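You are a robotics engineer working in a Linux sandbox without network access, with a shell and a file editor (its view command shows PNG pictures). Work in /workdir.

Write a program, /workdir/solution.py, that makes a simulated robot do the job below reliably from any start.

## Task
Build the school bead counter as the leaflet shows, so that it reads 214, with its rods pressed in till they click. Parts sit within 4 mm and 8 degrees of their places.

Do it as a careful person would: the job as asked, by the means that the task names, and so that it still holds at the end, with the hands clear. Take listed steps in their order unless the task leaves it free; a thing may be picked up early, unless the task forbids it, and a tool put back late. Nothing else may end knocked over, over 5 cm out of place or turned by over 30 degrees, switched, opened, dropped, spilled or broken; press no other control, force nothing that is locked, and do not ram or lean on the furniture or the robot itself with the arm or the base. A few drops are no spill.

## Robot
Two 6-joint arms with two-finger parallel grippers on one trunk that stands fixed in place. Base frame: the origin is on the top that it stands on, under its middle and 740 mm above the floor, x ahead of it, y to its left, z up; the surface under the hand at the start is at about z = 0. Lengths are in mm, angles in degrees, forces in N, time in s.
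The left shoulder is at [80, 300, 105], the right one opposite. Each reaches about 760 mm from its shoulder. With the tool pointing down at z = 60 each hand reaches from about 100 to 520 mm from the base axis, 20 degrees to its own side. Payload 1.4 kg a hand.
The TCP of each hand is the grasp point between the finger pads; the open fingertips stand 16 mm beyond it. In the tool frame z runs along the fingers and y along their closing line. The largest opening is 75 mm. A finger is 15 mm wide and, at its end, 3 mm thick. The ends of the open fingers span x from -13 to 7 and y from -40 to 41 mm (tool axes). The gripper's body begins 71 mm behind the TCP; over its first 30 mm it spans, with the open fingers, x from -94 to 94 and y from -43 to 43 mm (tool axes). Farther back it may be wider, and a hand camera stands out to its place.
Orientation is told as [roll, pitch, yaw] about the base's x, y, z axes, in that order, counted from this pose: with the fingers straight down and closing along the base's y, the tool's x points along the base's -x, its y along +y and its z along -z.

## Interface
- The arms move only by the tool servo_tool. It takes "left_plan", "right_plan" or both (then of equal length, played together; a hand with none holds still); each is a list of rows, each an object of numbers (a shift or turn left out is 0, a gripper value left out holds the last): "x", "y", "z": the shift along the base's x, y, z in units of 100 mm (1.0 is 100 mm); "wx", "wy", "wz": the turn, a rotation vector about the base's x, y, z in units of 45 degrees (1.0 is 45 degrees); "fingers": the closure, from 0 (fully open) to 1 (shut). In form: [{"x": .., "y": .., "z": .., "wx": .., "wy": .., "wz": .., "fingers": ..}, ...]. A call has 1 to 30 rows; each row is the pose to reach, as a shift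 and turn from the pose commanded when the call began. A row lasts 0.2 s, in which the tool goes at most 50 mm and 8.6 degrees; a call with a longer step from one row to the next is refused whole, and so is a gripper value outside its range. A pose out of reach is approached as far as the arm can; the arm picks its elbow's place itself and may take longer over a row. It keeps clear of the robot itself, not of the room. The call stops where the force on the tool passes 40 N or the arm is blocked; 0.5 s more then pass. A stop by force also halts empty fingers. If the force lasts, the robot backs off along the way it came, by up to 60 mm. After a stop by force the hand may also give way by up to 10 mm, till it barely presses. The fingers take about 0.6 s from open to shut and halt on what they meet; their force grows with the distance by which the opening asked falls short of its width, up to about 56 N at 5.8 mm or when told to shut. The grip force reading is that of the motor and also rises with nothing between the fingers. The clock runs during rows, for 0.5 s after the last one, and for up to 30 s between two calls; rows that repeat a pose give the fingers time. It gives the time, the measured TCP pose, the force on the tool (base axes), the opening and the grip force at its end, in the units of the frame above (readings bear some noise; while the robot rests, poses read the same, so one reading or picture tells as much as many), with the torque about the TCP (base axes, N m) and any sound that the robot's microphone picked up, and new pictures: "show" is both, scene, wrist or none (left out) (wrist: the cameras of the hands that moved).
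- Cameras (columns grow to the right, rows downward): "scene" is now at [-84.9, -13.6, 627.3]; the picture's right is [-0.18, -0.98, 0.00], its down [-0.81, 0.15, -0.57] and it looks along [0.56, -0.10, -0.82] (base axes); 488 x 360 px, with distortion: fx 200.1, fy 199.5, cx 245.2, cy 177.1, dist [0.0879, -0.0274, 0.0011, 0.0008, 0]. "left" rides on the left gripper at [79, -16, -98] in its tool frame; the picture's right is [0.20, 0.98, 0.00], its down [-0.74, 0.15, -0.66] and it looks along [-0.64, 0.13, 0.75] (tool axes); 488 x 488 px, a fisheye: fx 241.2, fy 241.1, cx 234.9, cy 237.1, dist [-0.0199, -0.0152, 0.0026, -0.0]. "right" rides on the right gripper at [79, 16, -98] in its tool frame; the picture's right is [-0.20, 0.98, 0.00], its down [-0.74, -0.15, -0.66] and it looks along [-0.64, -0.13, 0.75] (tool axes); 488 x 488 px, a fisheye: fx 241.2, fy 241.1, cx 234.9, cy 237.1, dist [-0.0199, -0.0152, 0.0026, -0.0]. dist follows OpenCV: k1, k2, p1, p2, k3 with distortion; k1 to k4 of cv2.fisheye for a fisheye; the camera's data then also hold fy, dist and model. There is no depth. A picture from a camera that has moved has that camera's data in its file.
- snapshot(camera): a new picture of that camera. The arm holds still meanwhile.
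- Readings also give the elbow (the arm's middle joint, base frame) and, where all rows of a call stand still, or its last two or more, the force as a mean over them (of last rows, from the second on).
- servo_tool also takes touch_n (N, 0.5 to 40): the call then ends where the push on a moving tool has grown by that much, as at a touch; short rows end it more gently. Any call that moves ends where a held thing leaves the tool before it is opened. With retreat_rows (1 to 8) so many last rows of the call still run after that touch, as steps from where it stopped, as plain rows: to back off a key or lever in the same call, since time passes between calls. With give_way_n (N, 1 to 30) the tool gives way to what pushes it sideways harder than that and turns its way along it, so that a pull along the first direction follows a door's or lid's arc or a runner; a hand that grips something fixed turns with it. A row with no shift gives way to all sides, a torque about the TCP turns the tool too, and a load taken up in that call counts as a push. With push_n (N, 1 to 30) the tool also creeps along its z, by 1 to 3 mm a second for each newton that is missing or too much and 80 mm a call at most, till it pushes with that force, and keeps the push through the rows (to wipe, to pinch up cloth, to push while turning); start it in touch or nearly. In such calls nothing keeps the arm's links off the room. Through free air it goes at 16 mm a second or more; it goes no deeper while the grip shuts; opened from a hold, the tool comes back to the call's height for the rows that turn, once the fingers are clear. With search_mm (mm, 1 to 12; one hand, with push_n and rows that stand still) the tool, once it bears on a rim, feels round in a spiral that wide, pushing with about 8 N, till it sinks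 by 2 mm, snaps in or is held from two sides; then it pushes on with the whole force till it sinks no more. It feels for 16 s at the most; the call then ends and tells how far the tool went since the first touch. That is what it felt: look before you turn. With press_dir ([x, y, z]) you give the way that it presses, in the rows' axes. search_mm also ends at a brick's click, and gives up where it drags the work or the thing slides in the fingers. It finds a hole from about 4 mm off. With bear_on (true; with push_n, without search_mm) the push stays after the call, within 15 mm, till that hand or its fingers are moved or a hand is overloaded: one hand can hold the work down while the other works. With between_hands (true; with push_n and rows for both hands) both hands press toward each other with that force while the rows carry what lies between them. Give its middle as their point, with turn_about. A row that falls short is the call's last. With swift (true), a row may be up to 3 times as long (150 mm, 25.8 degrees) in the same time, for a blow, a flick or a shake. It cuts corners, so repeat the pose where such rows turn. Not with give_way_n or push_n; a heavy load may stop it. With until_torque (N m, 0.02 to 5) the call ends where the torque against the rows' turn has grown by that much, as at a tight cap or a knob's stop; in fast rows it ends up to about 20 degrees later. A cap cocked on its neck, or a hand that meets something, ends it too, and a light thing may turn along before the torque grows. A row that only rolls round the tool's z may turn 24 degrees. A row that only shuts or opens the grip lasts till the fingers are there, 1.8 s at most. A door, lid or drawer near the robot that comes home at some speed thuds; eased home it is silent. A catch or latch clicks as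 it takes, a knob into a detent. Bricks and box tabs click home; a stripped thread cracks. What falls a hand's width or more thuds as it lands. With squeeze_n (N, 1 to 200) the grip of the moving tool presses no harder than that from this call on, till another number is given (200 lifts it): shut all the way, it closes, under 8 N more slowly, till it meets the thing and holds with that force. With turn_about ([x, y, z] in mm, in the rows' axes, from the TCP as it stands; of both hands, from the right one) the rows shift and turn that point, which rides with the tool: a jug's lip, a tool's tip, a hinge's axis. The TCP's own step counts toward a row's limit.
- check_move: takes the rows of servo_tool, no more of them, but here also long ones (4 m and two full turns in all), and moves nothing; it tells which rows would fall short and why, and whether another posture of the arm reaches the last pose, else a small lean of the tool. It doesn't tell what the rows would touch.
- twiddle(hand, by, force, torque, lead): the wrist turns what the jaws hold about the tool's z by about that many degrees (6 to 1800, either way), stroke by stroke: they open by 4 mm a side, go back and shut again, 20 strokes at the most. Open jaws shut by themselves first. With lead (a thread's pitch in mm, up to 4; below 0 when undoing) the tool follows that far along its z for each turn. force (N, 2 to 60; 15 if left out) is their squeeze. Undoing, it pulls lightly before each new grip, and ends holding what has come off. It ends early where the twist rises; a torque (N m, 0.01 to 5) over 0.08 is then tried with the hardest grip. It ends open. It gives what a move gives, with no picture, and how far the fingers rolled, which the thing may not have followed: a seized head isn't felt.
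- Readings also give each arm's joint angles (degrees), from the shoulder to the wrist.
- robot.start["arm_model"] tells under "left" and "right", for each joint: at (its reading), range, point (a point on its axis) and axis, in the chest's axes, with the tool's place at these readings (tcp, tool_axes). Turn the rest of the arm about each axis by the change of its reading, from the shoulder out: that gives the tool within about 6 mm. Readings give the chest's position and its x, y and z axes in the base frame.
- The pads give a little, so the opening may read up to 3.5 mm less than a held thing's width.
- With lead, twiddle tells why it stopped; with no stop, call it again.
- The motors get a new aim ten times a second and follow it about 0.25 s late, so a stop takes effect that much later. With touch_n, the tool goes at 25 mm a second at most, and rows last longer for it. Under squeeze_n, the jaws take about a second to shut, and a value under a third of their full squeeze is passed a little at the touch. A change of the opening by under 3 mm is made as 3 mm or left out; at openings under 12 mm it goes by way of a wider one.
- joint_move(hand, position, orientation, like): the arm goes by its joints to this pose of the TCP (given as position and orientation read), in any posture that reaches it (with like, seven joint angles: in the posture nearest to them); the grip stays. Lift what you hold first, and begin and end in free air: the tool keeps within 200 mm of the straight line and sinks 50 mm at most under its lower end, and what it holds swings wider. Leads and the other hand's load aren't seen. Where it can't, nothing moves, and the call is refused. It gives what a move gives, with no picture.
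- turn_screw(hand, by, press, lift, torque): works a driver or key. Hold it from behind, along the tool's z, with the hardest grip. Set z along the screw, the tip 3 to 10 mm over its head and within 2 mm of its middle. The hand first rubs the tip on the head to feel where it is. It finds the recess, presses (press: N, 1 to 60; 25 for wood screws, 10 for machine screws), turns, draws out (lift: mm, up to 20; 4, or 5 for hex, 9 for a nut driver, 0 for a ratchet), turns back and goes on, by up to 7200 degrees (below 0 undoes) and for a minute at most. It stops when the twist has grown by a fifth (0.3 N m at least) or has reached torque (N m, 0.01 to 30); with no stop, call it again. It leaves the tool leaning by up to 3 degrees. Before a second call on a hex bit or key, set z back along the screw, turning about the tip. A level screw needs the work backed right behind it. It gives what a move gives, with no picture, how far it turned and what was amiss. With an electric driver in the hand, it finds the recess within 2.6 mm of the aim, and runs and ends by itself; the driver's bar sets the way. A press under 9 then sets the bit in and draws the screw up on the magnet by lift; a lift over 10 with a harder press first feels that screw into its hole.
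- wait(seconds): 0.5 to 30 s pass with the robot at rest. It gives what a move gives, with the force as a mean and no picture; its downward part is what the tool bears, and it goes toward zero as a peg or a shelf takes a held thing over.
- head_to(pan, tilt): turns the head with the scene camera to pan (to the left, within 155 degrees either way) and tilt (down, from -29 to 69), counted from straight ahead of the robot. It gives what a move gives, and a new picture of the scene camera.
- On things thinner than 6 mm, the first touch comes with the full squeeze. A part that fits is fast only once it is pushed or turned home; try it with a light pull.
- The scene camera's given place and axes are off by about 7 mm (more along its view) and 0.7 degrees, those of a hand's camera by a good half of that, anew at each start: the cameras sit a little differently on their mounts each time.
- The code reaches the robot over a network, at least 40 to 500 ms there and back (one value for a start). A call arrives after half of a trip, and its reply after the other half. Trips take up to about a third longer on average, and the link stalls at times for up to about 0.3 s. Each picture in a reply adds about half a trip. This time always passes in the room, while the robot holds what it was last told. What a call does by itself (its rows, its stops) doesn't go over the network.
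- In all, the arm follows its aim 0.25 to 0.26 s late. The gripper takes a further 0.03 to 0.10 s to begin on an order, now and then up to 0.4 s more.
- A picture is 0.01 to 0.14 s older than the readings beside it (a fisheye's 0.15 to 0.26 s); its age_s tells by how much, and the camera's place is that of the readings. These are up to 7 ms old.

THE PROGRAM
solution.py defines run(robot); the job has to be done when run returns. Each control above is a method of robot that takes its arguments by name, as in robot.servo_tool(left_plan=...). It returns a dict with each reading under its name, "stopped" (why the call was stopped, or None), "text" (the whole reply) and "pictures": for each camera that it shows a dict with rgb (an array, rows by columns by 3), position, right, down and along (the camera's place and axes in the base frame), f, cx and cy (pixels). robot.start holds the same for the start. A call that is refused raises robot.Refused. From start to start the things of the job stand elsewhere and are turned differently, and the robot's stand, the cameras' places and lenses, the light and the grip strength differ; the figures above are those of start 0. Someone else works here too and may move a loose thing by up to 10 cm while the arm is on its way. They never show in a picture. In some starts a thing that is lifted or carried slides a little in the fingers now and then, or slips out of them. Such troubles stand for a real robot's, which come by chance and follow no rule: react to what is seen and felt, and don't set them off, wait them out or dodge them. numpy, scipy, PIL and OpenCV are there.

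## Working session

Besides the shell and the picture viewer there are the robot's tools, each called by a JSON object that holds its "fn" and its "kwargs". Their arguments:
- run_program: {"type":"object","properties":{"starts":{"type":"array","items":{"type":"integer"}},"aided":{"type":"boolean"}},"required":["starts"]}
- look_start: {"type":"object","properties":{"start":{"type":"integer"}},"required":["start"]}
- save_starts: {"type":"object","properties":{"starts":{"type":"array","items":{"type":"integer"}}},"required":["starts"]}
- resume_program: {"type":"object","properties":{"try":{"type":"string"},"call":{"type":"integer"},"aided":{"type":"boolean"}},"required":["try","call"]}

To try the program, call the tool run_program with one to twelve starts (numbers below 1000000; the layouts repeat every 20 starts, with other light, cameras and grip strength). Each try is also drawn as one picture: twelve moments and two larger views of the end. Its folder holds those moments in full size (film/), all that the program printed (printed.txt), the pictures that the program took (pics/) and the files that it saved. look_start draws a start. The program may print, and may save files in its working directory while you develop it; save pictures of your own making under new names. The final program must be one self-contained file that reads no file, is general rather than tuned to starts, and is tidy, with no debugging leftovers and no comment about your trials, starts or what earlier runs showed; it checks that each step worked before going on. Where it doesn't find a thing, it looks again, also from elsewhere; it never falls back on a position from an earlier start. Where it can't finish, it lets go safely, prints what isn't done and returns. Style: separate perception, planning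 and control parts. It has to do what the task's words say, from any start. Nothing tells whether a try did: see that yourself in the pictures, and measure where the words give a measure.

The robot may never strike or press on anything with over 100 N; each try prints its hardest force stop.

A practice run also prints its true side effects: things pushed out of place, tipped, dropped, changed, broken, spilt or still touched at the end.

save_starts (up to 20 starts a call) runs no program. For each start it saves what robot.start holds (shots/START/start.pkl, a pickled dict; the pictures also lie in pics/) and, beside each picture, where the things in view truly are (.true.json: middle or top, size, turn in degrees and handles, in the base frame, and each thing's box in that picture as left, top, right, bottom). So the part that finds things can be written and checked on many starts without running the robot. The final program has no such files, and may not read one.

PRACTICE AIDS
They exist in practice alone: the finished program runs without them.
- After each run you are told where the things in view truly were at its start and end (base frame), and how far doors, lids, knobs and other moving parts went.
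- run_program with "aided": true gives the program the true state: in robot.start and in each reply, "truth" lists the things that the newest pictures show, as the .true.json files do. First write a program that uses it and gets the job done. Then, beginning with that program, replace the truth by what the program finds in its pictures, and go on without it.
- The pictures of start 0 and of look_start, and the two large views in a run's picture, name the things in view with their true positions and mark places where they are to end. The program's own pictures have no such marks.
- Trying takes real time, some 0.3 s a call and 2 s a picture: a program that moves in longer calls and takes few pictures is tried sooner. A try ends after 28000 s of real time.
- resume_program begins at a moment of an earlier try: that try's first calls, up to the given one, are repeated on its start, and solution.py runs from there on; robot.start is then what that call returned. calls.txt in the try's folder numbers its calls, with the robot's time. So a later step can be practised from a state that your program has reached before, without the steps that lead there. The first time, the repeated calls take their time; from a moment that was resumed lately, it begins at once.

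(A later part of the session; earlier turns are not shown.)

{"fn": "run_program", "kwargs": {"starts": [2,3,4,5,6,7,8,9,10,11,12,13], "aided": true}}

```text
start 2: the program ran to its end; ended at 512 s after 324 calls; force stops 0; side effects: none; picture: runs/009_start2/film.png
truly, at the start (base frame, mm): bead counter base middle [191.0, -39.0, 15.0], turned 133.0 degrees; red bead middle [228.0, 276.0, 11.0], turned 29.0 degrees; red bead middle [235.0, 152.0, 11.0], turned -90.0 degrees; yellow bead middle [235.0, 200.0, 11.0], turned -90.0 degrees; green bead middle [169.0, 202.0, 7.0], turned -153.0 degrees; green bead middle [290.0, 244.0, 11.0], turned 81.0 degrees; green bead middle [291.0, 176.0, 11.0], turned -90.0 degrees; green bead middle [291.0, 128.0, 11.0], turned -90.0 degrees; blue top rail middle [241.0, -290.0, 13.0], turned -90.0 degrees; wooden counter rod middle [313.0, -235.0, 81.0], turned -90.0 degrees; wooden counter rod middle [313.0, -290.0, 81.0], turned -88.0 degrees; wooden counter rod middle [313.0, -345.0, 81.0], turned -90.0 degrees; white rod tray middle [273.0, -290.0, 15.0], turned -90.0 degrees; white bead tray middle [263.0, 200.0, 7.0], turned -90.0 degrees; teal t-shirt middle [327.0, 469.0, 37.0], its own corners (two of the hem, then the upper outer ends) [[327.0, 389.0, 2.0], [316.0, 463.0, 1.0], [421.0, 518.0, 1.0], [244.0, 415.0, 1.0]], the middle of its top edge [341.0, 553.0, 5.0], 19% lying open; blue shorts middle [332.0, -559.0, 32.0], its own corners (two of the hem, then the upper outer ends) [[296.0, -598.0, 1.0], [412.0, -572.0, 1.0], [366.0, -524.0, 4.0], [334.0, -501.0, 1.0]], the middle of its top edge [361.0, -455.0, 20.0], 23% lying open
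truly, at the end (base frame, mm): bead counter base middle [191.0, -39.0, 15.0], turned 133.0 degrees; red bead middle [231.0, -84.0, 50.0], turned -77.0 degrees; red bead middle [231.0, -83.0, 37.0], turned -60.0 degrees; yellow bead middle [191.0, -40.0, 37.0], turned -77.0 degrees; green bead middle [150.0, 5.0, 50.0], turned 117.0 degrees; green bead middle [150.0, 4.0, 76.0], turned 15.0 degrees; green bead middle [150.0, 4.0, 63.0], turned -30.0 degrees; green bead middle [150.0, 5.0, 37.0], turned -63.0 degrees; blue top rail middle [189.0, -40.0, 159.0], turned -47.0 degrees; wooden counter rod middle [149.0, 4.0, 85.0], turned -32.0 degrees; wooden counter rod middle [190.0, -40.0, 85.0], turned -30.0 degrees; wooden counter rod middle [231.0, -83.0, 85.0], turned -17.0 degrees; teal t-shirt middle [327.0, 469.0, 37.0], its own corners (two of the hem, then the upper outer ends) [[327.0, 389.0, 2.0], [316.0, 463.0, 1.0], [421.0, 518.0, 1.0], [244.0, 415.0, 1.0]], the middle of its top edge [341.0, 553.0, 5.0], 19% lying open; blue shorts middle [332.0, -559.0, 32.0], its own corners (two of the hem, then the upper outer ends) [[296.0, -598.0, 1.0], [412.0, -572.0, 1.0], [366.0, -524.0, 4.0], [334.0, -501.0, 1.0]], the middle of its top edge [361.0, -455.0, 20.0], 23% lying open; white rod tray middle [274.0, -290.0, 15.0], turned -90.0 degrees; white bead tray middle [263.0, 200.0, 7.0], turned -90.0 degrees
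[114] threading a red bead: the red bead lies otherwise than planned
[323] The bead counter is built and reads 214.
calls 325 pics 61 cpu 53

start 3: the program ran to its end; ended at 1060 s after 821 calls; force stops 0; side effects: green bead is still touched; picture: runs/009_start3/film.png
truly, at the start (base frame, mm): bead counter base middle [234.0, -47.0, 15.0], turned 178.0 degrees; red bead middle [117.0, 221.0, 7.0], turned 39.0 degrees; red bead middle [185.0, 152.0, 11.0], turned -90.0 degrees; yellow bead middle [185.0, 200.0, 11.0], turned -90.0 degrees; green bead middle [194.0, 332.0, 7.0], turned 145.0 degrees; green bead middle [183.0, 261.0, 11.0], turned -167.0 degrees; green bead middle [241.0, 176.0, 11.0], turned -90.0 degrees; green bead middle [241.0, 128.0, 11.0], turned -90.0 degrees; blue top rail middle [194.0, -264.0, 13.0], turned 73.0 degrees; wooden counter rod middle [260.0, -224.0, 81.0], turned -86.0 degrees; wooden counter rod middle [264.0, -279.0, 81.0], turned -86.0 degrees; wooden counter rod middle [268.0, -334.0, 81.0], turned -86.0 degrees; white rod tray middle [224.0, -282.0, 15.0], turned -86.0 degrees; teal t-shirt middle [277.0, 469.0, 37.0], its own corners (two of the hem, then the upper outer ends) [[277.0, 389.0, 2.0], [266.0, 463.0, 1.0], [371.0, 518.0, 1.0], [194.0, 415.0, 1.0]], the middle of its top edge [291.0, 553.0, 5.0], 19% lying open; bead counter leaflet middle [519.0, 90.0, 133.0], turned -83.0 degrees; white bead tray middle [213.0, 200.0, 7.0], turned -90.0 degrees
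truly, at the end (base frame, mm): bead counter base middle [234.0, -47.0, 15.0], turned 178.0 degrees; red bead middle [293.0, -49.0, 50.0], turned -15.0 degrees; red bead middle [294.0, -49.0, 37.0], turned -92.0 degrees; yellow bead middle [233.0, -47.0, 37.0], turned -75.0 degrees; green bead middle [194.0, 332.0, 7.0], turned 145.0 degrees; green bead middle [287.0, 475.0, 220.0], turned -159.0 degrees; green bead middle [174.0, -45.0, 50.0], turned -57.0 degrees; green bead middle [174.0, -45.0, 37.0], turned -87.0 degrees; blue top rail middle [194.0, -264.0, 13.0], turned 73.0 degrees; wooden counter rod middle [175.0, -45.0, 85.0], turned -48.0 degrees; wooden counter rod middle [234.0, -47.0, 85.0], turned -33.0 degrees; wooden counter rod middle [294.0, -49.0, 85.0], turned -32.0 degrees; teal t-shirt middle [277.0, 469.0, 37.0], its own corners (two of the hem, then the upper outer ends) [[277.0, 389.0, 2.0], [266.0, 463.0, 1.0], [371.0, 518.0, 1.0], [194.0, 415.0, 1.0]], the middle of its top edge [291.0, 553.0, 5.0], 19% lying open; blue shorts middle [282.0, -559.0, 32.0], its own corners (two of the hem, then the upper outer ends) [[246.0, -598.0, 1.0], [362.0, -572.0, 1.0], [316.0, -524.0, 4.0], [284.0, -501.0, 1.0]], the middle of its top edge [311.0, -455.0, 20.0], 23% lying open; white rod tray middle [224.0, -282.0, 15.0], turned -86.0 degrees; white bead tray middle [213.0, 200.0, 7.0], turned -90.0 degrees
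[226] threading a yellow bead: the yellow bead doesn't go in
[381] threading a green bead: the green bead doesn't go in
[449] threading a green bead: the green bead doesn't go in
[507] threading a green bead: the green bead doesn't go in
[569] threading a green bead: the green bead doesn't go in
[637] threading a green bead: the green bead doesn't go in
[691] threading a green bead: the green bead doesn't go in
[754] threading a green bead: the green bead doesn't go in
[818] threading a green bead: the green bead doesn't go in
[820] Not done: threading a green bead, and the steps after it.
calls 822 pics 114 cpu 88

start 4: the program ran to its end; ended at 494 s after 289 calls; force stops 0; side effects: none; picture: runs/009_start4/film.png
truly, at the start (base frame, mm): bead counter base middle [279.0, -137.0, 15.0], turned -175.0 degrees; red bead middle [167.0, 138.0, 7.0], turned 0.0 degrees; red bead middle [235.0, 52.0, 11.0], turned -90.0 degrees; yellow bead middle [262.0, 232.0, 7.0], turned 158.0 degrees; green bead middle [251.0, 154.0, 11.0], turned 115.0 degrees; green bead middle [180.0, 212.0, 7.0], turned 2.0 degrees; green bead middle [291.0, 76.0, 11.0], turned -90.0 degrees; green bead middle [291.0, 28.0, 11.0], turned -90.0 degrees; blue top rail middle [241.0, -390.0, 13.0], turned -90.0 degrees; wooden counter rod middle [313.0, -335.0, 81.0], turned -90.0 degrees; wooden counter rod middle [313.0, -390.0, 81.0], turned -90.0 degrees; wooden counter rod middle [313.0, -445.0, 81.0], turned -90.0 degrees; teal t-shirt middle [327.0, 369.0, 37.0], its own corners (two of the hem, then the upper outer ends) [[327.0, 289.0, 2.0], [316.0, 363.0, 1.0], [421.0, 418.0, 1.0], [244.0, 315.0, 1.0]], the middle of its top edge [341.0, 453.0,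 5.0], 19% lying open; white rod tray middle [273.0, -390.0, 15.0], turned -90.0 degrees; white bead tray middle [263.0, 100.0, 7.0], turned -90.0 degrees; bead counter leaflet middle [577.0, -98.0, 133.0], turned -83.0 degrees
truly, at the end (base frame, mm): bead counter base middle [279.0, -137.0, 15.0], turned -175.0 degrees; red bead middle [339.0, -133.0, 50.0], turned 20.0 degrees; red bead middle [339.0, -133.0, 37.0], turned -85.0 degrees; yellow bead middle [279.0, -138.0, 37.0], turned 100.0 degrees; green bead middle [219.0, -143.0, 63.0], turned 103.0 degrees; green bead middle [219.0, -143.0, 76.0], turned -62.0 degrees; green bead middle [220.0, -143.0, 50.0], turned -71.0 degrees; green bead middle [220.0, -142.0, 37.0], turned -86.0 degrees; blue top rail middle [278.0, -138.0, 159.0], turned 5.0 degrees; wooden counter rod middle [339.0, -133.0, 85.0], turned -41.0 degrees; wooden counter rod middle [279.0, -137.0, 85.0], turned -40.0 degrees; wooden counter rod middle [219.0, -143.0, 85.0], turned -10.0 degrees; teal t-shirt middle [327.0, 369.0, 37.0], its own corners (two of the hem, then the upper outer ends) [[327.0, 289.0, 2.0], [316.0, 363.0, 1.0], [421.0, 418.0, 1.0], [244.0, 315.0, 1.0]], the middle of its top edge [341.0, 453.0, 5.0], 19% lying open; white rod tray middle [273.0, -390.0, 15.0], turned -90.0 degrees; blue shorts middle [332.0, -659.0, 32.0], its own corners (two of the hem, then the upper outer ends) [[296.0, -698.0, 1.0], [412.0, -672.0, 1.0], [366.0, -624.0, 4.0], [334.0, -601.0, 1.0]], the middle of its top edge [361.0, -555.0, 20.0], 23% lying open; sealed plug carton middle [628.0, 475.0, 45.0], turned -84.0 degrees
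[288] The bead counter is built and reads 214.
calls 290 pics 62 cpu 48

start 5: the program ran to its end; ended at 487 s after 279 calls; force stops 0; side effects: none; picture: runs/009_start5/film.png
truly, at the start (base frame, mm): bead counter base middle [287.0, -128.0, 15.0], turned 34.0 degrees; red bead middle [235.0, 148.0, 11.0], turned -90.0 degrees; red bead middle [235.0, 52.0, 11.0], turned -90.0 degrees; yellow bead middle [235.0, 100.0, 11.0], turned -90.0 degrees; green bead middle [308.0, 230.0, 7.0], turned 97.0 degrees; green bead middle [291.0, 124.0, 11.0], turned -90.0 degrees; green bead middle [291.0, 76.0, 11.0], turned -90.0 degrees; green bead middle [291.0, 28.0, 11.0], turned -90.0 degrees; blue top rail middle [247.0, -400.0, 13.0], turned 66.0 degrees; wooden counter rod middle [317.0, -342.0, 81.0], turned -101.0 degrees; wooden counter rod middle [306.0, -396.0, 81.0], turned -101.0 degrees; wooden counter rod middle [296.0, -450.0, 81.0], turned -101.0 degrees; teal t-shirt middle [327.0, 369.0, 37.0], its own corners (two of the hem, then the upper outer ends) [[327.0, 289.0, 2.0], [316.0, 363.0, 1.0], [421.0, 418.0, 1.0], [244.0, 315.0, 1.0]], the middle of its top edge [341.0, 453.0, 5.0], 19% lying open; white rod tray middle [267.0, -388.0, 15.0], turned -101.0 degrees; bead counter leaflet middle [559.0, -155.0, 133.0], turned -99.0 degrees; white bead tray middle [263.0, 100.0, 7.0], turned -90.0 degrees
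truly, at the end (base frame, mm): bead counter base middle [287.0, -128.0, 15.0], turned 34.0 degrees; red bead middle [237.0, -161.0, 50.0], turned -102.0 degrees; red bead middle [237.0, -161.0, 37.0], turned -102.0 degrees; yellow bead middle [287.0, -127.0, 37.0], turned -88.0 degrees; green bead middle [338.0, -95.0, 76.0], turned 27.0 degrees; green bead middle [338.0, -95.0, 63.0], turned -86.0 degrees; green bead middle [337.0, -94.0, 50.0], turned -114.0 degrees; green bead middle [338.0, -94.0, 37.0], turned -102.0 degrees; blue top rail middle [288.0, -128.0, 159.0], turned -146.0 degrees; wooden counter rod middle [338.0, -95.0, 85.0], turned -57.0 degrees; wooden counter rod middle [287.0, -127.0, 85.0], turned -41.0 degrees; wooden counter rod middle [237.0, -161.0, 85.0], turned -42.0 degrees; teal t-shirt middle [327.0, 369.0, 37.0], its own corners (two of the hem, then the upper outer ends) [[327.0, 289.0, 2.0], [316.0, 363.0, 1.0], [421.0, 418.0, 1.0], [244.0, 315.0, 1.0]], the middle of its top edge [341.0, 453.0, 5.0], 19% lying open; white rod tray middle [267.0, -388.0, 15.0], turned -101.0 degrees; blue shorts middle [332.0, -659.0, 32.0], its own corners (two of the hem, then the upper outer ends) [[296.0, -698.0, 1.0], [412.0, -672.0, 1.0], [366.0, -624.0, 4.0], [334.0, -601.0, 1.0]], the middle of its top edge [361.0, -555.0, 20.0], 23% lying open; sealed plug carton middle [628.0, 475.0, 45.0], turned -84.0 degrees
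[278] The bead counter is built and reads 214.
calls 280 pics 61 cpu 49

start 6: the program ran to its end; ended at 444 s after 326 calls; force stops 0; side effects: none; picture: runs/009_start6/film.png
truly, at the start (base frame, mm): bead counter base middle [231.0, -130.0, 15.0], turned 103.0 degrees; red bead middle [185.0, 148.0, 11.0], turned -90.0 degrees; red bead middle [185.0, 52.0, 11.0], turned -90.0 degrees; yellow bead middle [129.0, 237.0, 7.0], turned -131.0 degrees; green bead middle [241.0, 172.0, 11.0], turned -90.0 degrees; green bead middle [241.0, 124.0, 11.0], turned -90.0 degrees; green bead middle [241.0, 76.0, 11.0], turned -90.0 degrees; green bead middle [241.0, 28.0, 11.0], turned -90.0 degrees; blue top rail middle [188.0, -369.0, 13.0], turned -102.0 degrees; wooden counter rod middle [269.0, -330.0, 81.0], turned -102.0 degrees; wooden counter rod middle [258.0, -384.0, 81.0], turned -102.0 degrees; wooden counter rod middle [246.0, -437.0, 81.0], turned -102.0 degrees; teal t-shirt middle [277.0, 369.0, 37.0], its own corners (two of the hem, then the upper outer ends) [[277.0, 289.0, 2.0], [266.0, 363.0, 1.0], [371.0, 418.0, 1.0], [194.0, 315.0, 1.0]], the middle of its top edge [291.0, 453.0, 5.0], 19% lying open; white rod tray middle [219.0, -375.0, 15.0], turned -102.0 degrees; blue shorts middle [282.0, -659.0, 32.0], its own corners (two of the hem, then the upper outer ends) [[246.0, -698.0, 1.0], [362.0, -672.0, 1.0], [316.0, -624.0, 4.0], [284.0, -601.0, 1.0]], the middle of its top edge [311.0, -555.0, 20.0], 23% lying open; sealed plug carton middle [578.0, 475.0, 45.0], turned -84.0 degrees
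truly, at the end (base frame, mm): bead counter base middle [231.0, -130.0, 15.0], turned 103.0 degrees; red bead middle [243.0, -189.0, 50.0], turned -93.0 degrees; red bead middle [244.0, -189.0, 37.0], turned 148.0 degrees; yellow bead middle [129.0, 237.0, 7.0], turned -131.0 degrees; green bead middle [241.0, 172.0, 11.0], turned -90.0 degrees; green bead middle [241.0, 124.0, 11.0], turned -90.0 degrees; green bead middle [241.0, 76.0, 11.0], turned -90.0 degrees; green bead middle [241.0, 28.0, 11.0], turned -90.0 degrees; blue top rail middle [188.0, -369.0, 13.0], turned -102.0 degrees; wooden counter rod middle [218.0, -71.0, 85.0], turned -33.0 degrees; wooden counter rod middle [231.0, -130.0, 85.0], turned -32.0 degrees; wooden counter rod middle [243.0, -189.0, 85.0], turned -32.0 degrees; teal t-shirt middle [277.0, 369.0, 37.0], its own corners (two of the hem, then the upper outer ends) [[277.0, 289.0, 2.0], [266.0, 363.0, 1.0], [371.0, 418.0, 1.0], [194.0, 315.0, 1.0]], the middle of its top edge [291.0, 453.0, 5.0], 19% lying open; white rod tray middle [219.0, -375.0, 15.0], turned -102.0 degrees; blue shorts middle [282.0, -659.0, 32.0], its own corners (two of the hem, then the upper outer ends) [[246.0, -698.0, 1.0], [362.0, -672.0, 1.0], [316.0, -624.0, 4.0], [284.0, -601.0, 1.0]], the middle of its top edge [311.0, -555.0, 20.0], 23% lying open; sealed plug carton middle [578.0, 475.0, 45.0], turned -84.0 degrees
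[143] threading a yellow bead: the fingers have missed the yellow bead
[168] threading a yellow bead: the fingers have missed the yellow bead
[194] threading a yellow bead: the fingers have missed the yellow bead
[219] threading a yellow bead: the fingers have missed the yellow bead
[245] threading a yellow bead: the fingers have missed the yellow bead
[270] threading a yellow bead: the fingers have missed the yellow bead
[296] threading a yellow bead: the fingers have missed the yellow bead
[321] threading a yellow bead: the fingers have missed the yellow bead
[323] Not done: threading a yellow bead, and the steps after it.
calls 327 pics 59 cpu 42

start 7: the program ran to its end; ended at 558 s after 301 calls; force stops 0; side effects: none; picture: runs/009_start7/film.png
truly, at the start (base frame, mm): bead counter base middle [267.0, -155.0, 15.0], turned 138.0 degrees; red bead middle [178.0, 106.0, 7.0], turned 12.0 degrees; red bead middle [235.0, 52.0, 11.0], turned -90.0 degrees; yellow bead middle [235.0, 100.0, 11.0], turned -90.0 degrees; green bead middle [222.0, 228.0, 7.0], turned 172.0 degrees; green bead middle [281.0, 226.0, 7.0], turned 125.0 degrees; green bead middle [291.0, 76.0, 11.0], turned -90.0 degrees; green bead middle [291.0, 28.0, 11.0], turned -90.0 degrees; blue top rail middle [268.0, -383.0, 13.0], turned 89.0 degrees; wooden counter rod middle [309.0, -338.0, 81.0], turned -93.0 degrees; wooden counter rod middle [306.0, -393.0, 81.0], turned -93.0 degrees; wooden counter rod middle [303.0, -448.0, 81.0], turned -93.0 degrees; teal t-shirt middle [327.0, 369.0, 37.0], its own corners (two of the hem, then the upper outer ends) [[327.0, 289.0, 2.0], [316.0, 363.0, 1.0], [421.0, 418.0, 1.0], [244.0, 315.0, 1.0]], the middle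 of its top edge [341.0, 453.0, 5.0], 19% lying open; bead counter leaflet middle [562.0, -210.0, 133.0], turned -75.0 degrees; white rod tray middle [266.0, -391.0, 15.0], turned -93.0 degrees; white bead tray middle [263.0, 100.0, 7.0], turned -90.0 degrees
truly, at the end (base frame, mm): bead counter base middle [267.0, -155.0, 15.0], turned 138.0 degrees; red bead middle [312.0, -195.0, 50.0], turned -151.0 degrees; red bead middle [312.0, -195.0, 37.0], turned -117.0 degrees; yellow bead middle [267.0, -155.0, 37.0], turned -88.0 degrees; green bead middle [223.0, -114.0, 63.0], turned 129.0 degrees; green bead middle [223.0, -115.0, 76.0], turned 83.0 degrees; green bead middle [223.0, -115.0, 50.0], turned -72.0 degrees; green bead middle [223.0, -115.0, 37.0], turned -87.0 degrees; blue top rail middle [266.0, -154.0, 159.0], turned -42.0 degrees; wooden counter rod middle [223.0, -114.0, 85.0], turned -43.0 degrees; wooden counter rod middle [267.0, -154.0, 85.0], turned -43.0 degrees; wooden counter rod middle [311.0, -195.0, 85.0], turned -43.0 degrees; teal t-shirt middle [327.0, 369.0, 37.0], its own corners (two of the hem, then the upper outer ends) [[327.0, 289.0, 2.0], [316.0, 363.0, 1.0], [421.0, 418.0, 1.0], [244.0, 315.0, 1.0]], the middle of its top edge [341.0, 453.0, 5.0], 19% lying open; white rod tray middle [266.0, -391.0, 15.0], turned -93.0 degrees; blue shorts middle [332.0, -659.0, 32.0], its own corners (two of the hem, then the upper outer ends) [[296.0, -698.0, 1.0], [412.0, -672.0, 1.0], [366.0, -624.0, 4.0], [334.0, -601.0, 1.0]], the middle of its top edge [361.0, -555.0, 20.0], 23% lying open; sealed plug carton middle [628.0, 475.0, 45.0], turned -84.0 degrees
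[10] pressing in a rod: the rods aren't to be seen
[300] The bead counter is built and reads 214.
calls 302 pics 62 cpu 51

start 8: the program ran to its end; ended at 425 s after 296 calls; force stops 0; side effects: none; picture: runs/009_start8/film.png
truly, at the start (base frame, mm): bead counter base middle [212.0, -121.0, 15.0], turned 172.0 degrees; red bead middle [177.0, 184.0, 7.0], turned 75.0 degrees; red bead middle [235.0, 52.0, 11.0], turned -90.0 degrees; yellow bead middle [235.0, 100.0, 11.0], turned -90.0 degrees; green bead middle [170.0, 120.0, 7.0], turned -26.0 degrees; green bead middle [308.0, 161.0, 11.0], turned 83.0 degrees; green bead middle [291.0, 76.0, 11.0], turned -90.0 degrees; green bead middle [291.0, 28.0, 11.0], turned -90.0 degrees; blue top rail middle [241.0, -390.0, 13.0], turned -90.0 degrees; wooden counter rod middle [313.0, -335.0, 81.0], turned -90.0 degrees; wooden counter rod middle [313.0, -390.0, 81.0], turned -90.0 degrees; wooden counter rod middle [313.0, -445.0, 81.0], turned -90.0 degrees; teal t-shirt middle [327.0, 369.0, 37.0], its own corners (two of the hem, then the upper outer ends) [[327.0, 289.0, 2.0], [316.0, 363.0, 1.0], [421.0, 418.0, 1.0], [244.0, 315.0, 1.0]], the middle of its top edge [341.0, 453.0, 5.0], 19% lying open; white rod tray middle [273.0, -390.0, 15.0], turned -90.0 degrees; bead counter leaflet middle [571.0, -203.0, 133.0], turned -91.0 degrees; white bead tray middle [263.0, 100.0, 7.0], turned -90.0 degrees
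truly, at the end (base frame, mm): bead counter base middle [212.0, -121.0, 15.0], turned 172.0 degrees; red bead middle [271.0, -129.0, 50.0], turned 105.0 degrees; red bead middle [271.0, -129.0, 37.0], turned -98.0 degrees; yellow bead middle [211.0, -121.0, 37.0], turned -70.0 degrees; green bead middle [152.0, -113.0, 63.0], turned 25.0 degrees; green bead middle [152.0, -113.0, 76.0], turned 0.0 degrees; green bead middle [152.0, -112.0, 50.0], turned -53.0 degrees; green bead middle [153.0, -112.0, 37.0], turned -68.0 degrees; blue top rail middle [209.0, -121.0, 159.0], turned -7.0 degrees; wooden counter rod middle [151.0, -113.0, 85.0], turned -23.0 degrees; wooden counter rod middle [211.0, -121.0, 85.0], turned -23.0 degrees; wooden counter rod middle [270.0, -129.0, 85.0], turned -23.0 degrees; teal t-shirt middle [327.0, 369.0, 37.0], its own corners (two of the hem, then the upper outer ends) [[327.0, 289.0, 2.0], [316.0, 363.0, 1.0], [421.0, 418.0, 1.0], [244.0, 315.0, 1.0]], the middle of its top edge [341.0, 453.0, 5.0], 19% lying open; white rod tray middle [273.0, -390.0, 15.0], turned -90.0 degrees; blue shorts middle [332.0, -659.0, 32.0], its own corners (two of the hem, then the upper outer ends) [[296.0, -698.0, 1.0], [412.0, -672.0, 1.0], [366.0, -624.0, 4.0], [334.0, -601.0, 1.0]], the middle of its top edge [361.0, -555.0, 20.0], 23% lying open; sealed plug carton middle [628.0, 475.0, 45.0], turned -84.0 degrees
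[93] threading a red bead: the red bead lies otherwise than planned
[295] The bead counter is built and reads 214.
calls 297 pics 62 cpu 50

start 9: the program ran to its end; ended at 419 s after 320 calls; force stops 0; side effects: none; picture: runs/009_start9/film.png
truly, at the start (base frame, mm): bead counter base middle [242.0, -103.0, 15.0], turned -36.0 degrees; red bead middle [120.0, 227.0, 7.0], turned 55.0 degrees; red bead middle [185.0, 102.0, 11.0], turned -90.0 degrees; yellow bead middle [185.0, 150.0, 11.0], turned -90.0 degrees; green bead middle [241.0, 222.0, 11.0], turned -90.0 degrees; green bead middle [248.0, 277.0, 7.0], turned 137.0 degrees; green bead middle [241.0, 126.0, 11.0], turned -90.0 degrees; green bead middle [241.0, 78.0, 11.0], turned -90.0 degrees; blue top rail middle [207.0, -334.0, 13.0], turned -77.0 degrees; wooden counter rod middle [263.0, -285.0, 81.0], turned -90.0 degrees; wooden counter rod middle [263.0, -340.0, 81.0], turned -90.0 degrees; wooden counter rod middle [263.0, -395.0, 81.0], turned -90.0 degrees; teal t-shirt middle [277.0, 419.0, 37.0], its own corners (two of the hem, then the upper outer ends) [[277.0, 339.0, 2.0], [266.0, 413.0, 1.0], [371.0, 468.0, 1.0], [194.0, 365.0, 1.0]], the middle of its top edge [291.0, 503.0, 5.0], 19% lying open; white rod tray middle [223.0, -340.0, 15.0], turned -90.0 degrees; bead counter leaflet middle [540.0, -88.0, 133.0], turned -88.0 degrees; white bead tray middle [213.0, 150.0, 7.0], turned -90.0 degrees
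truly, at the end (base frame, mm): bead counter base middle [242.0, -103.0, 15.0], turned -36.0 degrees; red bead middle [120.0, 227.0, 7.0], turned 55.0 degrees; red bead middle [193.0, -67.0, 37.0], turned -112.0 degrees; yellow bead middle [185.0, 150.0, 11.0], turned -90.0 degrees; green bead middle [241.0, 222.0, 11.0], turned -90.0 degrees; green bead middle [248.0, 277.0, 7.0], turned 137.0 degrees; green bead middle [241.0, 126.0, 11.0], turned -90.0 degrees; green bead middle [241.0, 78.0, 11.0], turned -90.0 degrees; blue top rail middle [207.0, -334.0, 13.0], turned -78.0 degrees; wooden counter rod middle [193.0, -67.0, 85.0], turned -37.0 degrees; wooden counter rod middle [242.0, -102.0, 85.0], turned -21.0 degrees; wooden counter rod middle [291.0, -137.0, 85.0], turned -21.0 degrees; teal t-shirt middle [277.0, 419.0, 37.0], its own corners (two of the hem, then the upper outer ends) [[277.0, 339.0, 2.0], [266.0, 413.0, 1.0], [371.0, 468.0, 1.0], [194.0, 365.0, 1.0]], the middle of its top edge [291.0, 503.0, 5.0], 19% lying open; blue shorts middle [282.0, -609.0, 32.0], its own corners (two of the hem, then the upper outer ends) [[246.0, -648.0, 1.0], [362.0, -622.0, 1.0], [316.0, -574.0, 4.0], [284.0, -551.0, 1.0]], the middle of its top edge [311.0, -505.0, 20.0], 23% lying open; white rod tray middle [223.0, -340.0, 15.0], turned -90.0 degrees; sealed plug carton middle [578.0, 525.0, 45.0], turned -84.0 degrees
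[137] threading a red bead: the fingers have missed the red bead
[162] threading a red bead: the fingers have missed the red bead
[187] threading a red bead: the fingers have missed the red bead
[212] threading a red bead: the fingers have missed the red bead
[237] threading a red bead: the fingers have missed the red bead
[262] threading a red bead: the fingers have missed the red bead
[287] threading a red bead: the fingers have missed the red bead
[316] threading a red bead: the fingers have missed the red bead
[318] Not done: threading a red bead, and the steps after it.
calls 321 pics 54 cpu 42

start 10: the program ran to its end; ended at 415 s after 264 calls; force stops 0; side effects: none; picture: runs/009_start10/film.png
truly, at the start (base frame, mm): bead counter base middle [246.0, -182.0, 15.0], turned -4.0 degrees; red bead middle [131.0, 47.0, 7.0], turned 27.0 degrees; red bead middle [185.0, 2.0, 11.0], turned -90.0 degrees; yellow bead middle [250.0, 180.0, 7.0], turned 30.0 degrees; green bead middle [185.0, 185.0, 7.0], turned 10.0 degrees; green bead middle [241.0, 74.0, 11.0], turned -90.0 degrees; green bead middle [241.0, 26.0, 11.0], turned -90.0 degrees; green bead middle [241.0, -22.0, 11.0], turned -90.0 degrees; blue top rail middle [187.0, -422.0, 13.0], turned -91.0 degrees; wooden counter rod middle [261.0, -369.0, 81.0], turned -91.0 degrees; wooden counter rod middle [259.0, -424.0, 81.0], turned -91.0 degrees; wooden counter rod middle [258.0, -479.0, 81.0], turned -91.0 degrees; teal t-shirt middle [277.0, 320.0, 36.0], its own corners (two of the hem, then the upper outer ends) [[277.0, 239.0, 2.0], [266.0, 313.0, 1.0], [371.0, 368.0, 1.0], [194.0, 265.0, 1.0]], the middle of its top edge [291.0, 403.0, 5.0], 19% lying open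; bead counter leaflet middle [518.0, -196.0, 133.0], turned -76.0 degrees; sealed plug carton middle [578.0, 425.0, 45.0], turned -84.0 degrees; white rod tray middle [219.0, -423.0, 15.0], turned -91.0 degrees
truly, at the end (base frame, mm): bead counter base middle [246.0, -182.0, 15.0], turned -4.0 degrees; red bead middle [186.0, -178.0, 50.0], turned -112.0 degrees; red bead middle [186.0, -178.0, 37.0], turned -94.0 degrees; yellow bead middle [246.0, -182.0, 37.0], turned -34.0 degrees; green bead middle [306.0, -186.0, 76.0], turned -41.0 degrees; green bead middle [306.0, -186.0, 63.0], turned -95.0 degrees; green bead middle [306.0, -186.0, 50.0], turned -109.0 degrees; green bead middle [306.0, -186.0, 37.0], turned -110.0 degrees; blue top rail middle [245.0, -182.0, 159.0], turned -4.0 degrees; wooden counter rod middle [186.0, -178.0, 85.0], turned -34.0 degrees; wooden counter rod middle [245.0, -182.0, 85.0], turned -33.0 degrees; wooden counter rod middle [305.0, -186.0, 85.0], turned -18.0 degrees; white rod tray middle [220.0, -423.0, 15.0], turned -91.0 degrees; teal t-shirt middle [277.0, 320.0, 36.0], its own corners (two of the hem, then the upper outer ends) [[277.0, 239.0, 2.0], [266.0, 313.0, 1.0], [371.0, 368.0, 1.0], [194.0, 265.0, 1.0]], the middle of its top edge [291.0, 403.0, 5.0], 19% lying open; blue shorts middle [282.0, -709.0, 32.0], its own corners (two of the hem, then the upper outer ends) [[246.0, -748.0, 1.0], [362.0, -722.0, 1.0], [316.0, -674.0, 4.0], [284.0, -651.0, 1.0]], the middle of its top edge [311.0, -605.0, 20.0], 23% lying open; sealed plug carton middle [578.0, 425.0, 45.0], turned -84.0 degrees
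[263] The bead counter is built and reads 214.
calls 265 pics 61 cpu 46

start 11: the program ran to its end; ended at 528 s after 287 calls; force stops 0; side effects: none; picture: runs/009_start11/film.png
truly, at the start (base frame, mm): bead counter base middle [247.0, -127.0, 15.0], turned 83.0 degrees; red bead middle [175.0, 140.0, 7.0], turned -85.0 degrees; red bead middle [235.0, 52.0, 11.0], turned -90.0 degrees; yellow bead middle [277.0, 229.0, 7.0], turned 111.0 degrees; green bead middle [291.0, 172.0, 11.0], turned -90.0 degrees; green bead middle [221.0, 231.0, 7.0], turned 107.0 degrees; green bead middle [291.0, 76.0, 11.0], turned -90.0 degrees; green bead middle [291.0, 28.0, 11.0], turned -90.0 degrees; blue top rail middle [268.0, -388.0, 13.0], turned -101.0 degrees; wooden counter rod middle [316.0, -334.0, 81.0], turned -95.0 degrees; wooden counter rod middle [311.0, -388.0, 81.0], turned -95.0 degrees; wooden counter rod middle [307.0, -443.0, 81.0], turned -95.0 degrees; teal t-shirt middle [327.0, 369.0, 37.0], its own corners (two of the hem, then the upper outer ends) [[327.0, 289.0, 2.0], [316.0, 363.0, 1.0], [421.0, 418.0, 1.0], [244.0, 315.0, 1.0]], the middle of its top edge [341.0, 453.0, 5.0], 19% lying open; white rod tray middle [272.0, -385.0, 15.0], turned -95.0 degrees; bead counter leaflet middle [558.0, -140.0, 133.0], turned -91.0 degrees; white bead tray middle [263.0, 100.0, 7.0], turned -90.0 degrees
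truly, at the end (base frame, mm): bead counter base middle [247.0, -127.0, 15.0], turned 84.0 degrees; red bead middle [240.0, -186.0, 50.0], turned -59.0 degrees; red bead middle [240.0, -187.0, 37.0], turned -96.0 degrees; yellow bead middle [246.0, -127.0, 37.0], turned 73.0 degrees; green bead middle [254.0, -68.0, 63.0], turned -82.0 degrees; green bead middle [254.0, -68.0, 76.0], turned 70.0 degrees; green bead middle [253.0, -68.0, 50.0], turned -65.0 degrees; green bead middle [254.0, -67.0, 37.0], turned -81.0 degrees; blue top rail middle [245.0, -129.0, 159.0], turned 84.0 degrees; wooden counter rod middle [253.0, -68.0, 85.0], turned -37.0 degrees; wooden counter rod middle [246.0, -128.0, 85.0], turned -36.0 degrees; wooden counter rod middle [240.0, -187.0, 85.0], turned -37.0 degrees; teal t-shirt middle [327.0, 369.0, 37.0], its own corners (two of the hem, then the upper outer ends) [[327.0, 289.0, 2.0], [316.0, 363.0, 1.0], [421.0, 418.0, 1.0], [244.0, 315.0, 1.0]], the middle of its top edge [341.0, 453.0, 5.0], 19% lying open; white rod tray middle [272.0, -384.0, 15.0], turned -95.0 degrees; blue shorts middle [332.0, -659.0, 32.0], its own corners (two of the hem, then the upper outer ends) [[296.0, -698.0, 1.0], [412.0, -672.0, 1.0], [366.0, -624.0, 4.0], [334.0, -601.0, 1.0]], the middle of its top edge [361.0, -555.0, 20.0], 23% lying open; sealed plug carton middle [628.0, 475.0, 45.0], turned -84.0 degrees
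[286] The bead counter is built and reads 214.
calls 288 pics 61 cpu 49

start 12: the program ran to its end; ended at 807 s after 559 calls; force stops 0; side effects: counter rail is still touched; picture: runs/009_start12/film.png
truly, at the start (base frame, mm): bead counter base middle [190.0, -168.0, 15.0], turned 22.0 degrees; red bead middle [235.0, 148.0, 11.0], turned -90.0 degrees; red bead middle [235.0, 52.0, 11.0], turned -90.0 degrees; yellow bead middle [303.0, 138.0, 11.0], turned 159.0 degrees; green bead middle [301.0, 234.0, 7.0], turned -57.0 degrees; green bead middle [178.0, 122.0, 7.0], turned -177.0 degrees; green bead middle [291.0, 76.0, 11.0], turned -90.0 degrees; green bead middle [291.0, 28.0, 11.0], turned -90.0 degrees; blue top rail middle [264.0, -370.0, 13.0], turned -88.0 degrees; wooden counter rod middle [317.0, -326.0, 81.0], turned -97.0 degrees; wooden counter rod middle [310.0, -380.0, 81.0], turned -97.0 degrees; wooden counter rod middle [303.0, -435.0, 81.0], turned -97.0 degrees; teal t-shirt middle [327.0, 369.0, 37.0], its own corners (two of the hem, then the upper outer ends) [[327.0, 289.0, 2.0], [316.0, 363.0, 1.0], [421.0, 418.0, 1.0], [244.0, 315.0, 1.0]], the middle of its top edge [341.0, 453.0, 5.0], 19% lying open; white rod tray middle [271.0, -375.0, 15.0], turned -97.0 degrees; bead counter leaflet middle [578.0, -145.0, 133.0], turned -101.0 degrees; white bead tray middle [263.0, 100.0, 7.0], turned -90.0 degrees
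truly, at the end (base frame, mm): bead counter base middle [195.0, -168.0, 15.0], turned 22.0 degrees; red bead middle [140.0, -190.0, 50.0], turned -64.0 degrees; red bead middle [140.0, -190.0, 37.0], turned -68.0 degrees; yellow bead middle [195.0, -168.0, 37.0], turned -147.0 degrees; green bead middle [251.0, -145.0, 76.0], turned -96.0 degrees; green bead middle [251.0, -145.0, 63.0], turned 49.0 degrees; green bead middle [251.0, -145.0, 50.0], turned -83.0 degrees; green bead middle [250.0, -145.0, 37.0], turned -113.0 degrees; blue top rail middle [243.0, -459.0, 244.0], turned 140.0 degrees; wooden counter rod middle [251.0, -145.0, 85.0], turned -53.0 degrees; wooden counter rod middle [195.0, -168.0, 85.0], turned -22.0 degrees; wooden counter rod middle [140.0, -190.0, 85.0], turned -19.0 degrees; teal t-shirt middle [327.0, 369.0, 37.0], its own corners (two of the hem, then the upper outer ends) [[327.0, 289.0, 2.0], [316.0, 363.0, 1.0], [421.0, 418.0, 1.0], [244.0, 315.0, 1.0]], the middle of its top edge [341.0, 453.0, 5.0], 19% lying open; white rod tray middle [271.0, -375.0, 15.0], turned -97.0 degrees; blue shorts middle [332.0, -659.0, 32.0], its own corners (two of the hem, then the upper outer ends) [[296.0, -698.0, 1.0], [412.0, -672.0, 1.0], [366.0, -624.0, 4.0], [334.0, -601.0, 1.0]], the middle of its top edge [361.0, -555.0, 20.0], 23% lying open; sealed plug carton middle [628.0, 475.0, 45.0], turned -84.0 degrees
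[13] pressing in a rod: the rod holder lies otherwise than planned
[319] setting the rail on: the rail doesn't go in
[371] setting the rail on: the rail doesn't go in
[385] setting the rail on: the base isn't where it was
[420] setting the rail on: the base isn't where it was
[460] setting the rail on: the base isn't where it was
[471] setting the rail on: the base isn't where it was
[500] setting the rail on: the base isn't to be found
[556] setting the rail on: the rail doesn't go in
[558] Not done: setting the rail on, and the steps after it.
calls 560 pics 127 cpu 128

start 13: the program ran to its end; ended at 471 s after 292 calls; force stops 0; side effects: none; picture: runs/009_start13/film.png
truly, at the start (base frame, mm): bead counter base middle [285.0, -204.0, 15.0], turned 41.0 degrees; red bead middle [201.0, 182.0, 7.0], turned -5.0 degrees; red bead middle [235.0, 2.0, 11.0], turned -90.0 degrees; yellow bead middle [235.0, 50.0, 11.0], turned -90.0 degrees; green bead middle [166.0, 73.0, 7.0], turned -50.0 degrees; green bead middle [298.0, 184.0, 7.0], turned -89.0 degrees; green bead middle [291.0, 26.0, 11.0], turned -90.0 degrees; green bead middle [291.0, -22.0, 11.0], turned -90.0 degrees; blue top rail middle [234.0, -435.0, 13.0], turned -87.0 degrees; wooden counter rod middle [303.0, -376.0, 81.0], turned -87.0 degrees; wooden counter rod middle [306.0, -431.0, 81.0], turned -87.0 degrees; wooden counter rod middle [309.0, -486.0, 81.0], turned -87.0 degrees; teal t-shirt middle [327.0, 320.0, 36.0], its own corners (two of the hem, then the upper outer ends) [[327.0, 239.0, 2.0], [316.0, 313.0, 1.0], [421.0, 368.0, 1.0], [244.0, 265.0, 1.0]], the middle of its top edge [341.0, 403.0, 5.0], 19% lying open; blue shorts middle [332.0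, -709.0, 32.0], its own corners (two of the hem, then the upper outer ends) [[296.0, -748.0, 1.0], [412.0, -722.0, 1.0], [366.0, -674.0, 4.0], [334.0, -651.0, 1.0]], the middle of its top edge [361.0, -605.0, 20.0], 23% lying open; white rod tray middle [266.0, -433.0, 15.0], turned -87.0 degrees; sealed plug carton middle [628.0, 425.0, 45.0], turned -84.0 degrees
truly, at the end (base frame, mm): bead counter base middle [285.0, -204.0, 15.0], turned 41.0 degrees; red bead middle [239.0, -243.0, 50.0], turned -109.0 degrees; red bead middle [240.0, -243.0, 37.0], turned -124.0 degrees; yellow bead middle [284.0, -204.0, 37.0], turned -109.0 degrees; green bead middle [330.0, -165.0, 76.0], turned -139.0 degrees; green bead middle [330.0, -164.0, 50.0], turned -94.0 degrees; green bead middle [329.0, -165.0, 37.0], turned -109.0 degrees; blue top rail middle [284.0, -206.0, 159.0], turned 41.0 degrees; wooden counter rod middle [329.0, -165.0, 85.0], turned -49.0 degrees; wooden counter rod middle [284.0, -204.0, 85.0], turned -33.0 degrees; wooden counter rod middle [239.0, -244.0, 85.0], turned -34.0 degrees; white rod tray middle [266.0, -433.0, 15.0], turned -87.0 degrees; teal t-shirt middle [327.0, 320.0, 36.0], its own corners (two of the hem, then the upper outer ends) [[327.0, 239.0, 2.0], [316.0, 313.0, 1.0], [421.0, 368.0, 1.0], [244.0, 265.0, 1.0]], the middle of its top edge [341.0, 403.0, 5.0], 19% lying open; blue shorts middle [332.0, -709.0, 32.0], its own corners (two of the hem, then the upper outer ends) [[296.0, -748.0, 1.0], [412.0, -722.0, 1.0], [366.0, -674.0, 4.0], [334.0, -651.0, 1.0]], the middle of its top edge [361.0, -605.0, 20.0], 23% lying open; bead counter leaflet middle [570.0, -249.0, 133.0], turned -102.0 degrees; sealed plug carton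 middle [628.0, 425.0, 45.0], turned -84.0 degrees
[90] reading the labels: the labels on the base can't be read
[97] reading the labels: the labels on the base can't be read
[103] reading the labels: the labels on the base can't be read
[291] The bead counter is built and reads 214.
calls 293 pics 67 cpu 50
```

```bash
cd /workdir/runs && grep -n "" 009_start6/trace.txt | sed -n '1,12p' | cut -c1-260; echo ...; awk '/yellow/{f=1} f' 009_start6/trace.txt | head -30 | cut -c1-260; echo; echo START9;  awk '/red bead/{f=1} f' 009_start9/trace.txt | sed -n 12,40p | cut -c1-260
```

```text
1:[0 0s] == finding the parts
2:[0 0s] overview [('B', [229.0, -133.0]), ('bt', [209.0, 98.0]), ('R', [182.0, 145.0]), ('R', [183.0, 49.0]), ('Y', [125.0, 232.0]), ('G', [239.0, 169.0]), ('G', [239.0, 121.0]), ('G', [239.0, 73.0]), ('G', [240.0, 25.0])]
3:[4 11s] calibrate True
4:[4 11s] look f*85 f*97 B99 bt99 R99 R99 Y99 G99 G99 G99 G99 sense 0.0
5:[7 24s] calibrate True
6:[7 24s] look B99 bt94 R60 R96 G97 G97 G98 sense 1.0
7:[7 24s] == pressing in a rod
8:[8 24s] overview [('B', [228.0, -130.0]), ('bt', [209.0, 99.0]), ('rt', [216.0, -374.0]), ('RL', [186.0, -365.0]), ('R', [181.0, 146.0]), ('R', [181.0, 51.0]), ('Y', [125.0, 235.0]), ('G', [237.0, 170.0]), ('G', [237.0, 123.0]), ('G', [237.0, 75.0]), ('G', [
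9:[10 35s] look B99 rt88 H92 r!32 r!34 r!44 H97 r75 r84 r72 H99 RL99 r78 r92 r80 | rt [ 215.3 -375.     6.5] e[-3.7 -0.  -8.5] sense 1.0
10:[10 35s] PICK rod r [ 267. -329.  126.] L13 d-3 m22 o 34
11:[13 40s] look B99 rt99 H99 RL99 r91 r88 r73 | H [ 256.4 -382.8   17.5] sense 1.0
12:[16 44s] look B99 rt99 H98 RL62 r97 r87 r82 | H [ 256.6 -382.9   17.3] sense 1.0
...
[123 209s] == threading a yellow bead
[123 209s] PICK yellow bead r [130. 229.  18.] L40 d38 m47 o 50
[126 216s] look bt99 Y92 G99 | Y [125.4 236.    6.5] e[-3.6 -1.  -0.5] sense 5.0
[127 218s] TEXT ["right hand out of reach, approached as far as the arm can: row 1 (row 1: the arm would meet the robot's body; short by 4.0 mm and 0.0 degrees)"]
[127 218s] lag 23.8 0.5 [-0.3  1.4 23.7] F [-0.9 -2.2 -1.4]
[128 219s] TEXT ["right hand out of reach, approached as far as the arm can: row 1 (row 1: the arm would meet the robot's body; short by 12.0 mm and 0.0 degrees)"]
[128 219s] lag 23.9 0.1 [-0.3  1.5 23.8] F [0.2 0.7 0.1]
[129 220s] TEXT ["right hand out of reach, approached as far as the arm can: row 1 (row 1: the arm would meet the robot's body; short by 12.0 mm and 0.0 degrees)"]
[129 220s] lag 23.9 0.0 [-0.3  1.5 23.8] F [-0.3  0.1  0.3]
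[130 220s] TEXT ["right hand out of reach, approached as far as the arm can: row 1 (row 1: the arm would meet the robot's body; short by 12.0 mm and 0.0 degrees)"]
[130 220s] lag 23.9 0.0 [-0.3  1.5 23.8] F [-0.9  0.1 -0.7]
[131 221s] TEXT ["right hand out of reach, approached as far as the arm can: row 1 (row 1: the arm would meet the robot's body; short by 12.0 mm and 0.0 degrees)"]
[131 221s] lag 23.9 0.0 [-0.3  1.5 23.8] F [-0.3  0.5  0. ]
[132 222s] TEXT ["right hand out of reach, approached as far as the arm can: row 1 (row 1: the arm would meet the robot's body; short by 11.0 mm and 0.0 degrees)"]
[132 222s] lag 24.0 0.0 [-0.3  1.5 23.9] F [ 0.8  0.1 -0.6]
[133 223s] TEXT ["right hand out of reach, approached as far as the arm can: row 1 (row 1: the arm would meet the robot's body; short by 12.0 mm and 0.0 degrees)"]
[133 223s] lag 24.0 0.0 [-0.3  1.5 23.9] F [ 0.1  0.4 -0.7]
[133 223s] unsettled [  0.3  -1.5 -23.9] 0.4 F [ 0.1  0.4 -0.7]
[134 223s] look bt99 Y90 G99 | Y [125.4 235.9   6.5] e[-3.6 -1.1 -0.5] sense 5.0
[135 224s] TEXT ["right hand out of reach, approached as far as the arm can: row 1 (row 1: the arm would meet the robot's body; short by 10.0 mm and 0.0 degrees)"]
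[135 224s] lag 41.9 0.2 [-0.3  1.6 41.9] F [-0.1 -0.4 -0.4]
[136 225s] TEXT ["right hand out of reach, approached as far as the arm can: row 1 (row 1: the arm would meet the robot's body; short by 11.0 mm and 0.0 degrees)"]
[136 225s] lag 41.9 0.0 [-0.3  1.6 41.9] F [-0.5 -0.5 -0.2]
[137 226s] TEXT ["right hand out of reach, approached as far as the arm can: row 1 (row 1: the arm would meet the robot's body; short by 11.0 mm and 0.0 degrees)"]
[137 226s] lag 41.9 0.0 [-0.3  1.6 41.9] F [ 0.7 -0.9 -0.5]
[138 227s] TEXT ["right hand out of reach, approached as far as the arm can: row 1 (row 1: the arm would meet the robot's body; short by 11.0 mm and 0.0 degrees)"]
[138 227s] lag 42.0 0.0 [-0.2  1.7 42. ] F [-0.1  0.2  0.3]
[139 228s] TEXT ["right hand out of reach, approached as far as the arm can: row 1 (row 1: the arm would meet the robot's body; short by 10.0 mm and 0.0 degrees)"]
[139 228s] lag 42.0 0.0 [-0.2  1.7 42. ] F [ 0.  -0.3 -1.3]
[140 229s] TEXT ["right hand out of reach, approached as far as the arm can: row 1 (row 1: the arm would meet the robot's body; short by 11.0 mm and 0.0 degrees)"]

START9
[115 169s] == threading a red bead
[115 169s] PICK red bead r [130. 223.  18.] L35 d52 m36 o 44
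[120 186s] look bt99 R94 Y99 G92 G74 | R [124.5 229.    6.5] e[ 4.5  2.  -0.5] sense -9.0
[121 188s] TEXT ["right hand out of reach, approached as far as the arm can: row 2 (row 2: the arm would meet the robot's body; short by 12.0 mm and 0.0 degrees)"]
[121 188s] lag 21.6 0.4 [ 2.4  0.3 21.5] F [0.3 1.8 0.4]
[122 188s] TEXT ["right hand out of reach, approached as far as the arm can: row 1 (row 1: the arm would meet the robot's body; short by 11.0 mm and 0.0 degrees)"]
[122 188s] lag 21.2 0.1 [ 2.3  0.3 21.1] F [-0.5 -0.3  0.8]
[123 189s] TEXT ["right hand out of reach, approached as far as the arm can: row 1 (row 1: the arm would meet the robot's body; short by 12.0 mm and 0.0 degrees)"]
[123 189s] lag 21.2 0.0 [ 2.3  0.3 21.1] F [ 0.6  0.  -0.2]
[124 190s] TEXT ["right hand out of reach, approached as far as the arm can: row 1 (row 1: the arm would meet the robot's body; short by 11.0 mm and 0.0 degrees)"]
[124 190s] lag 21.2 0.0 [ 2.3  0.3 21.1] F [-0.3  0.5  0.2]
[125 191s] TEXT ["right hand out of reach, approached as far as the arm can: row 1 (row 1: the arm would meet the robot's body; short by 10.0 mm and 0.0 degrees)"]
[125 191s] lag 21.2 0.0 [ 2.3  0.3 21.1] F [-0.3  0.2  0.7]
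[126 191s] TEXT ["right hand out of reach, approached as far as the arm can: row 1 (row 1: the arm would meet the robot's body; short by 11.0 mm and 0.0 degrees)"]
[126 191s] lag 21.2 0.0 [ 2.3  0.3 21.1] F [0.  0.6 0.3]
[127 192s] TEXT ["right hand out of reach, approached as far as the arm can: row 1 (row 1: the arm would meet the robot's body; short by 10.0 mm and 0.0 degrees)"]
[127 192s] lag 21.2 0.0 [ 2.3  0.3 21.1] F [0.3 0.3 0.4]
[127 192s] unsettled [ -2.3  -0.3 -21.1] 0.4 F [0.3 0.3 0.4]
[128 192s] look bt99 R96 Y99 G82 G78 | R [124.4 228.8   6.5] e[ 4.4  1.8 -0.5] sense -9.0
[129 193s] TEXT ["right hand out of reach, approached as far as the arm can: row 1 (row 1: the arm would meet the robot's body; short by 10.0 mm and 0.0 degrees)"]
[129 193s] lag 39.0 0.1 [ 3.4  0.3 38.8] F [ 0.4 -1.3 -0.7]
[130 194s] TEXT ["right hand out of reach, approached as far as the arm can: row 1 (row 1: the arm would meet the robot's body; short by 10.0 mm and 0.0 degrees)"]
[130 194s] lag 39.0 0.0 [ 3.4  0.3 38.8] F [-0.5  0.7  0.7]
[131 195s] TEXT ["right hand out of reach, approached as far as the arm can: row 1 (row 1: the arm would meet the robot's body; short by 11.0 mm and 0.0 degrees)"]
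[131 195s] lag 39.0 0.0 [ 3.4  0.3 38.8] F [ 0.   0.4 -0.5]
[132 196s] TEXT ["right hand out of reach, approached as far as the arm can: row 1 (row 1: the arm would meet the robot's body; short by 8.0 mm and 0.0 degrees)"]
[132 196s] lag 39.0 0.0 [ 3.4  0.3 38.8] F [-0.1 -0.4 -0.3]
[133 196s] TEXT ["right hand out of reach, approached as far as the arm can: row 1 (row 1: the arm would meet the robot's body; short by 10.0 mm and 0.0 degrees)"]
[133 196s] lag 39.0 0.0 [ 3.3  0.3 38.8] F [-0.4  0.1  0.3]
```

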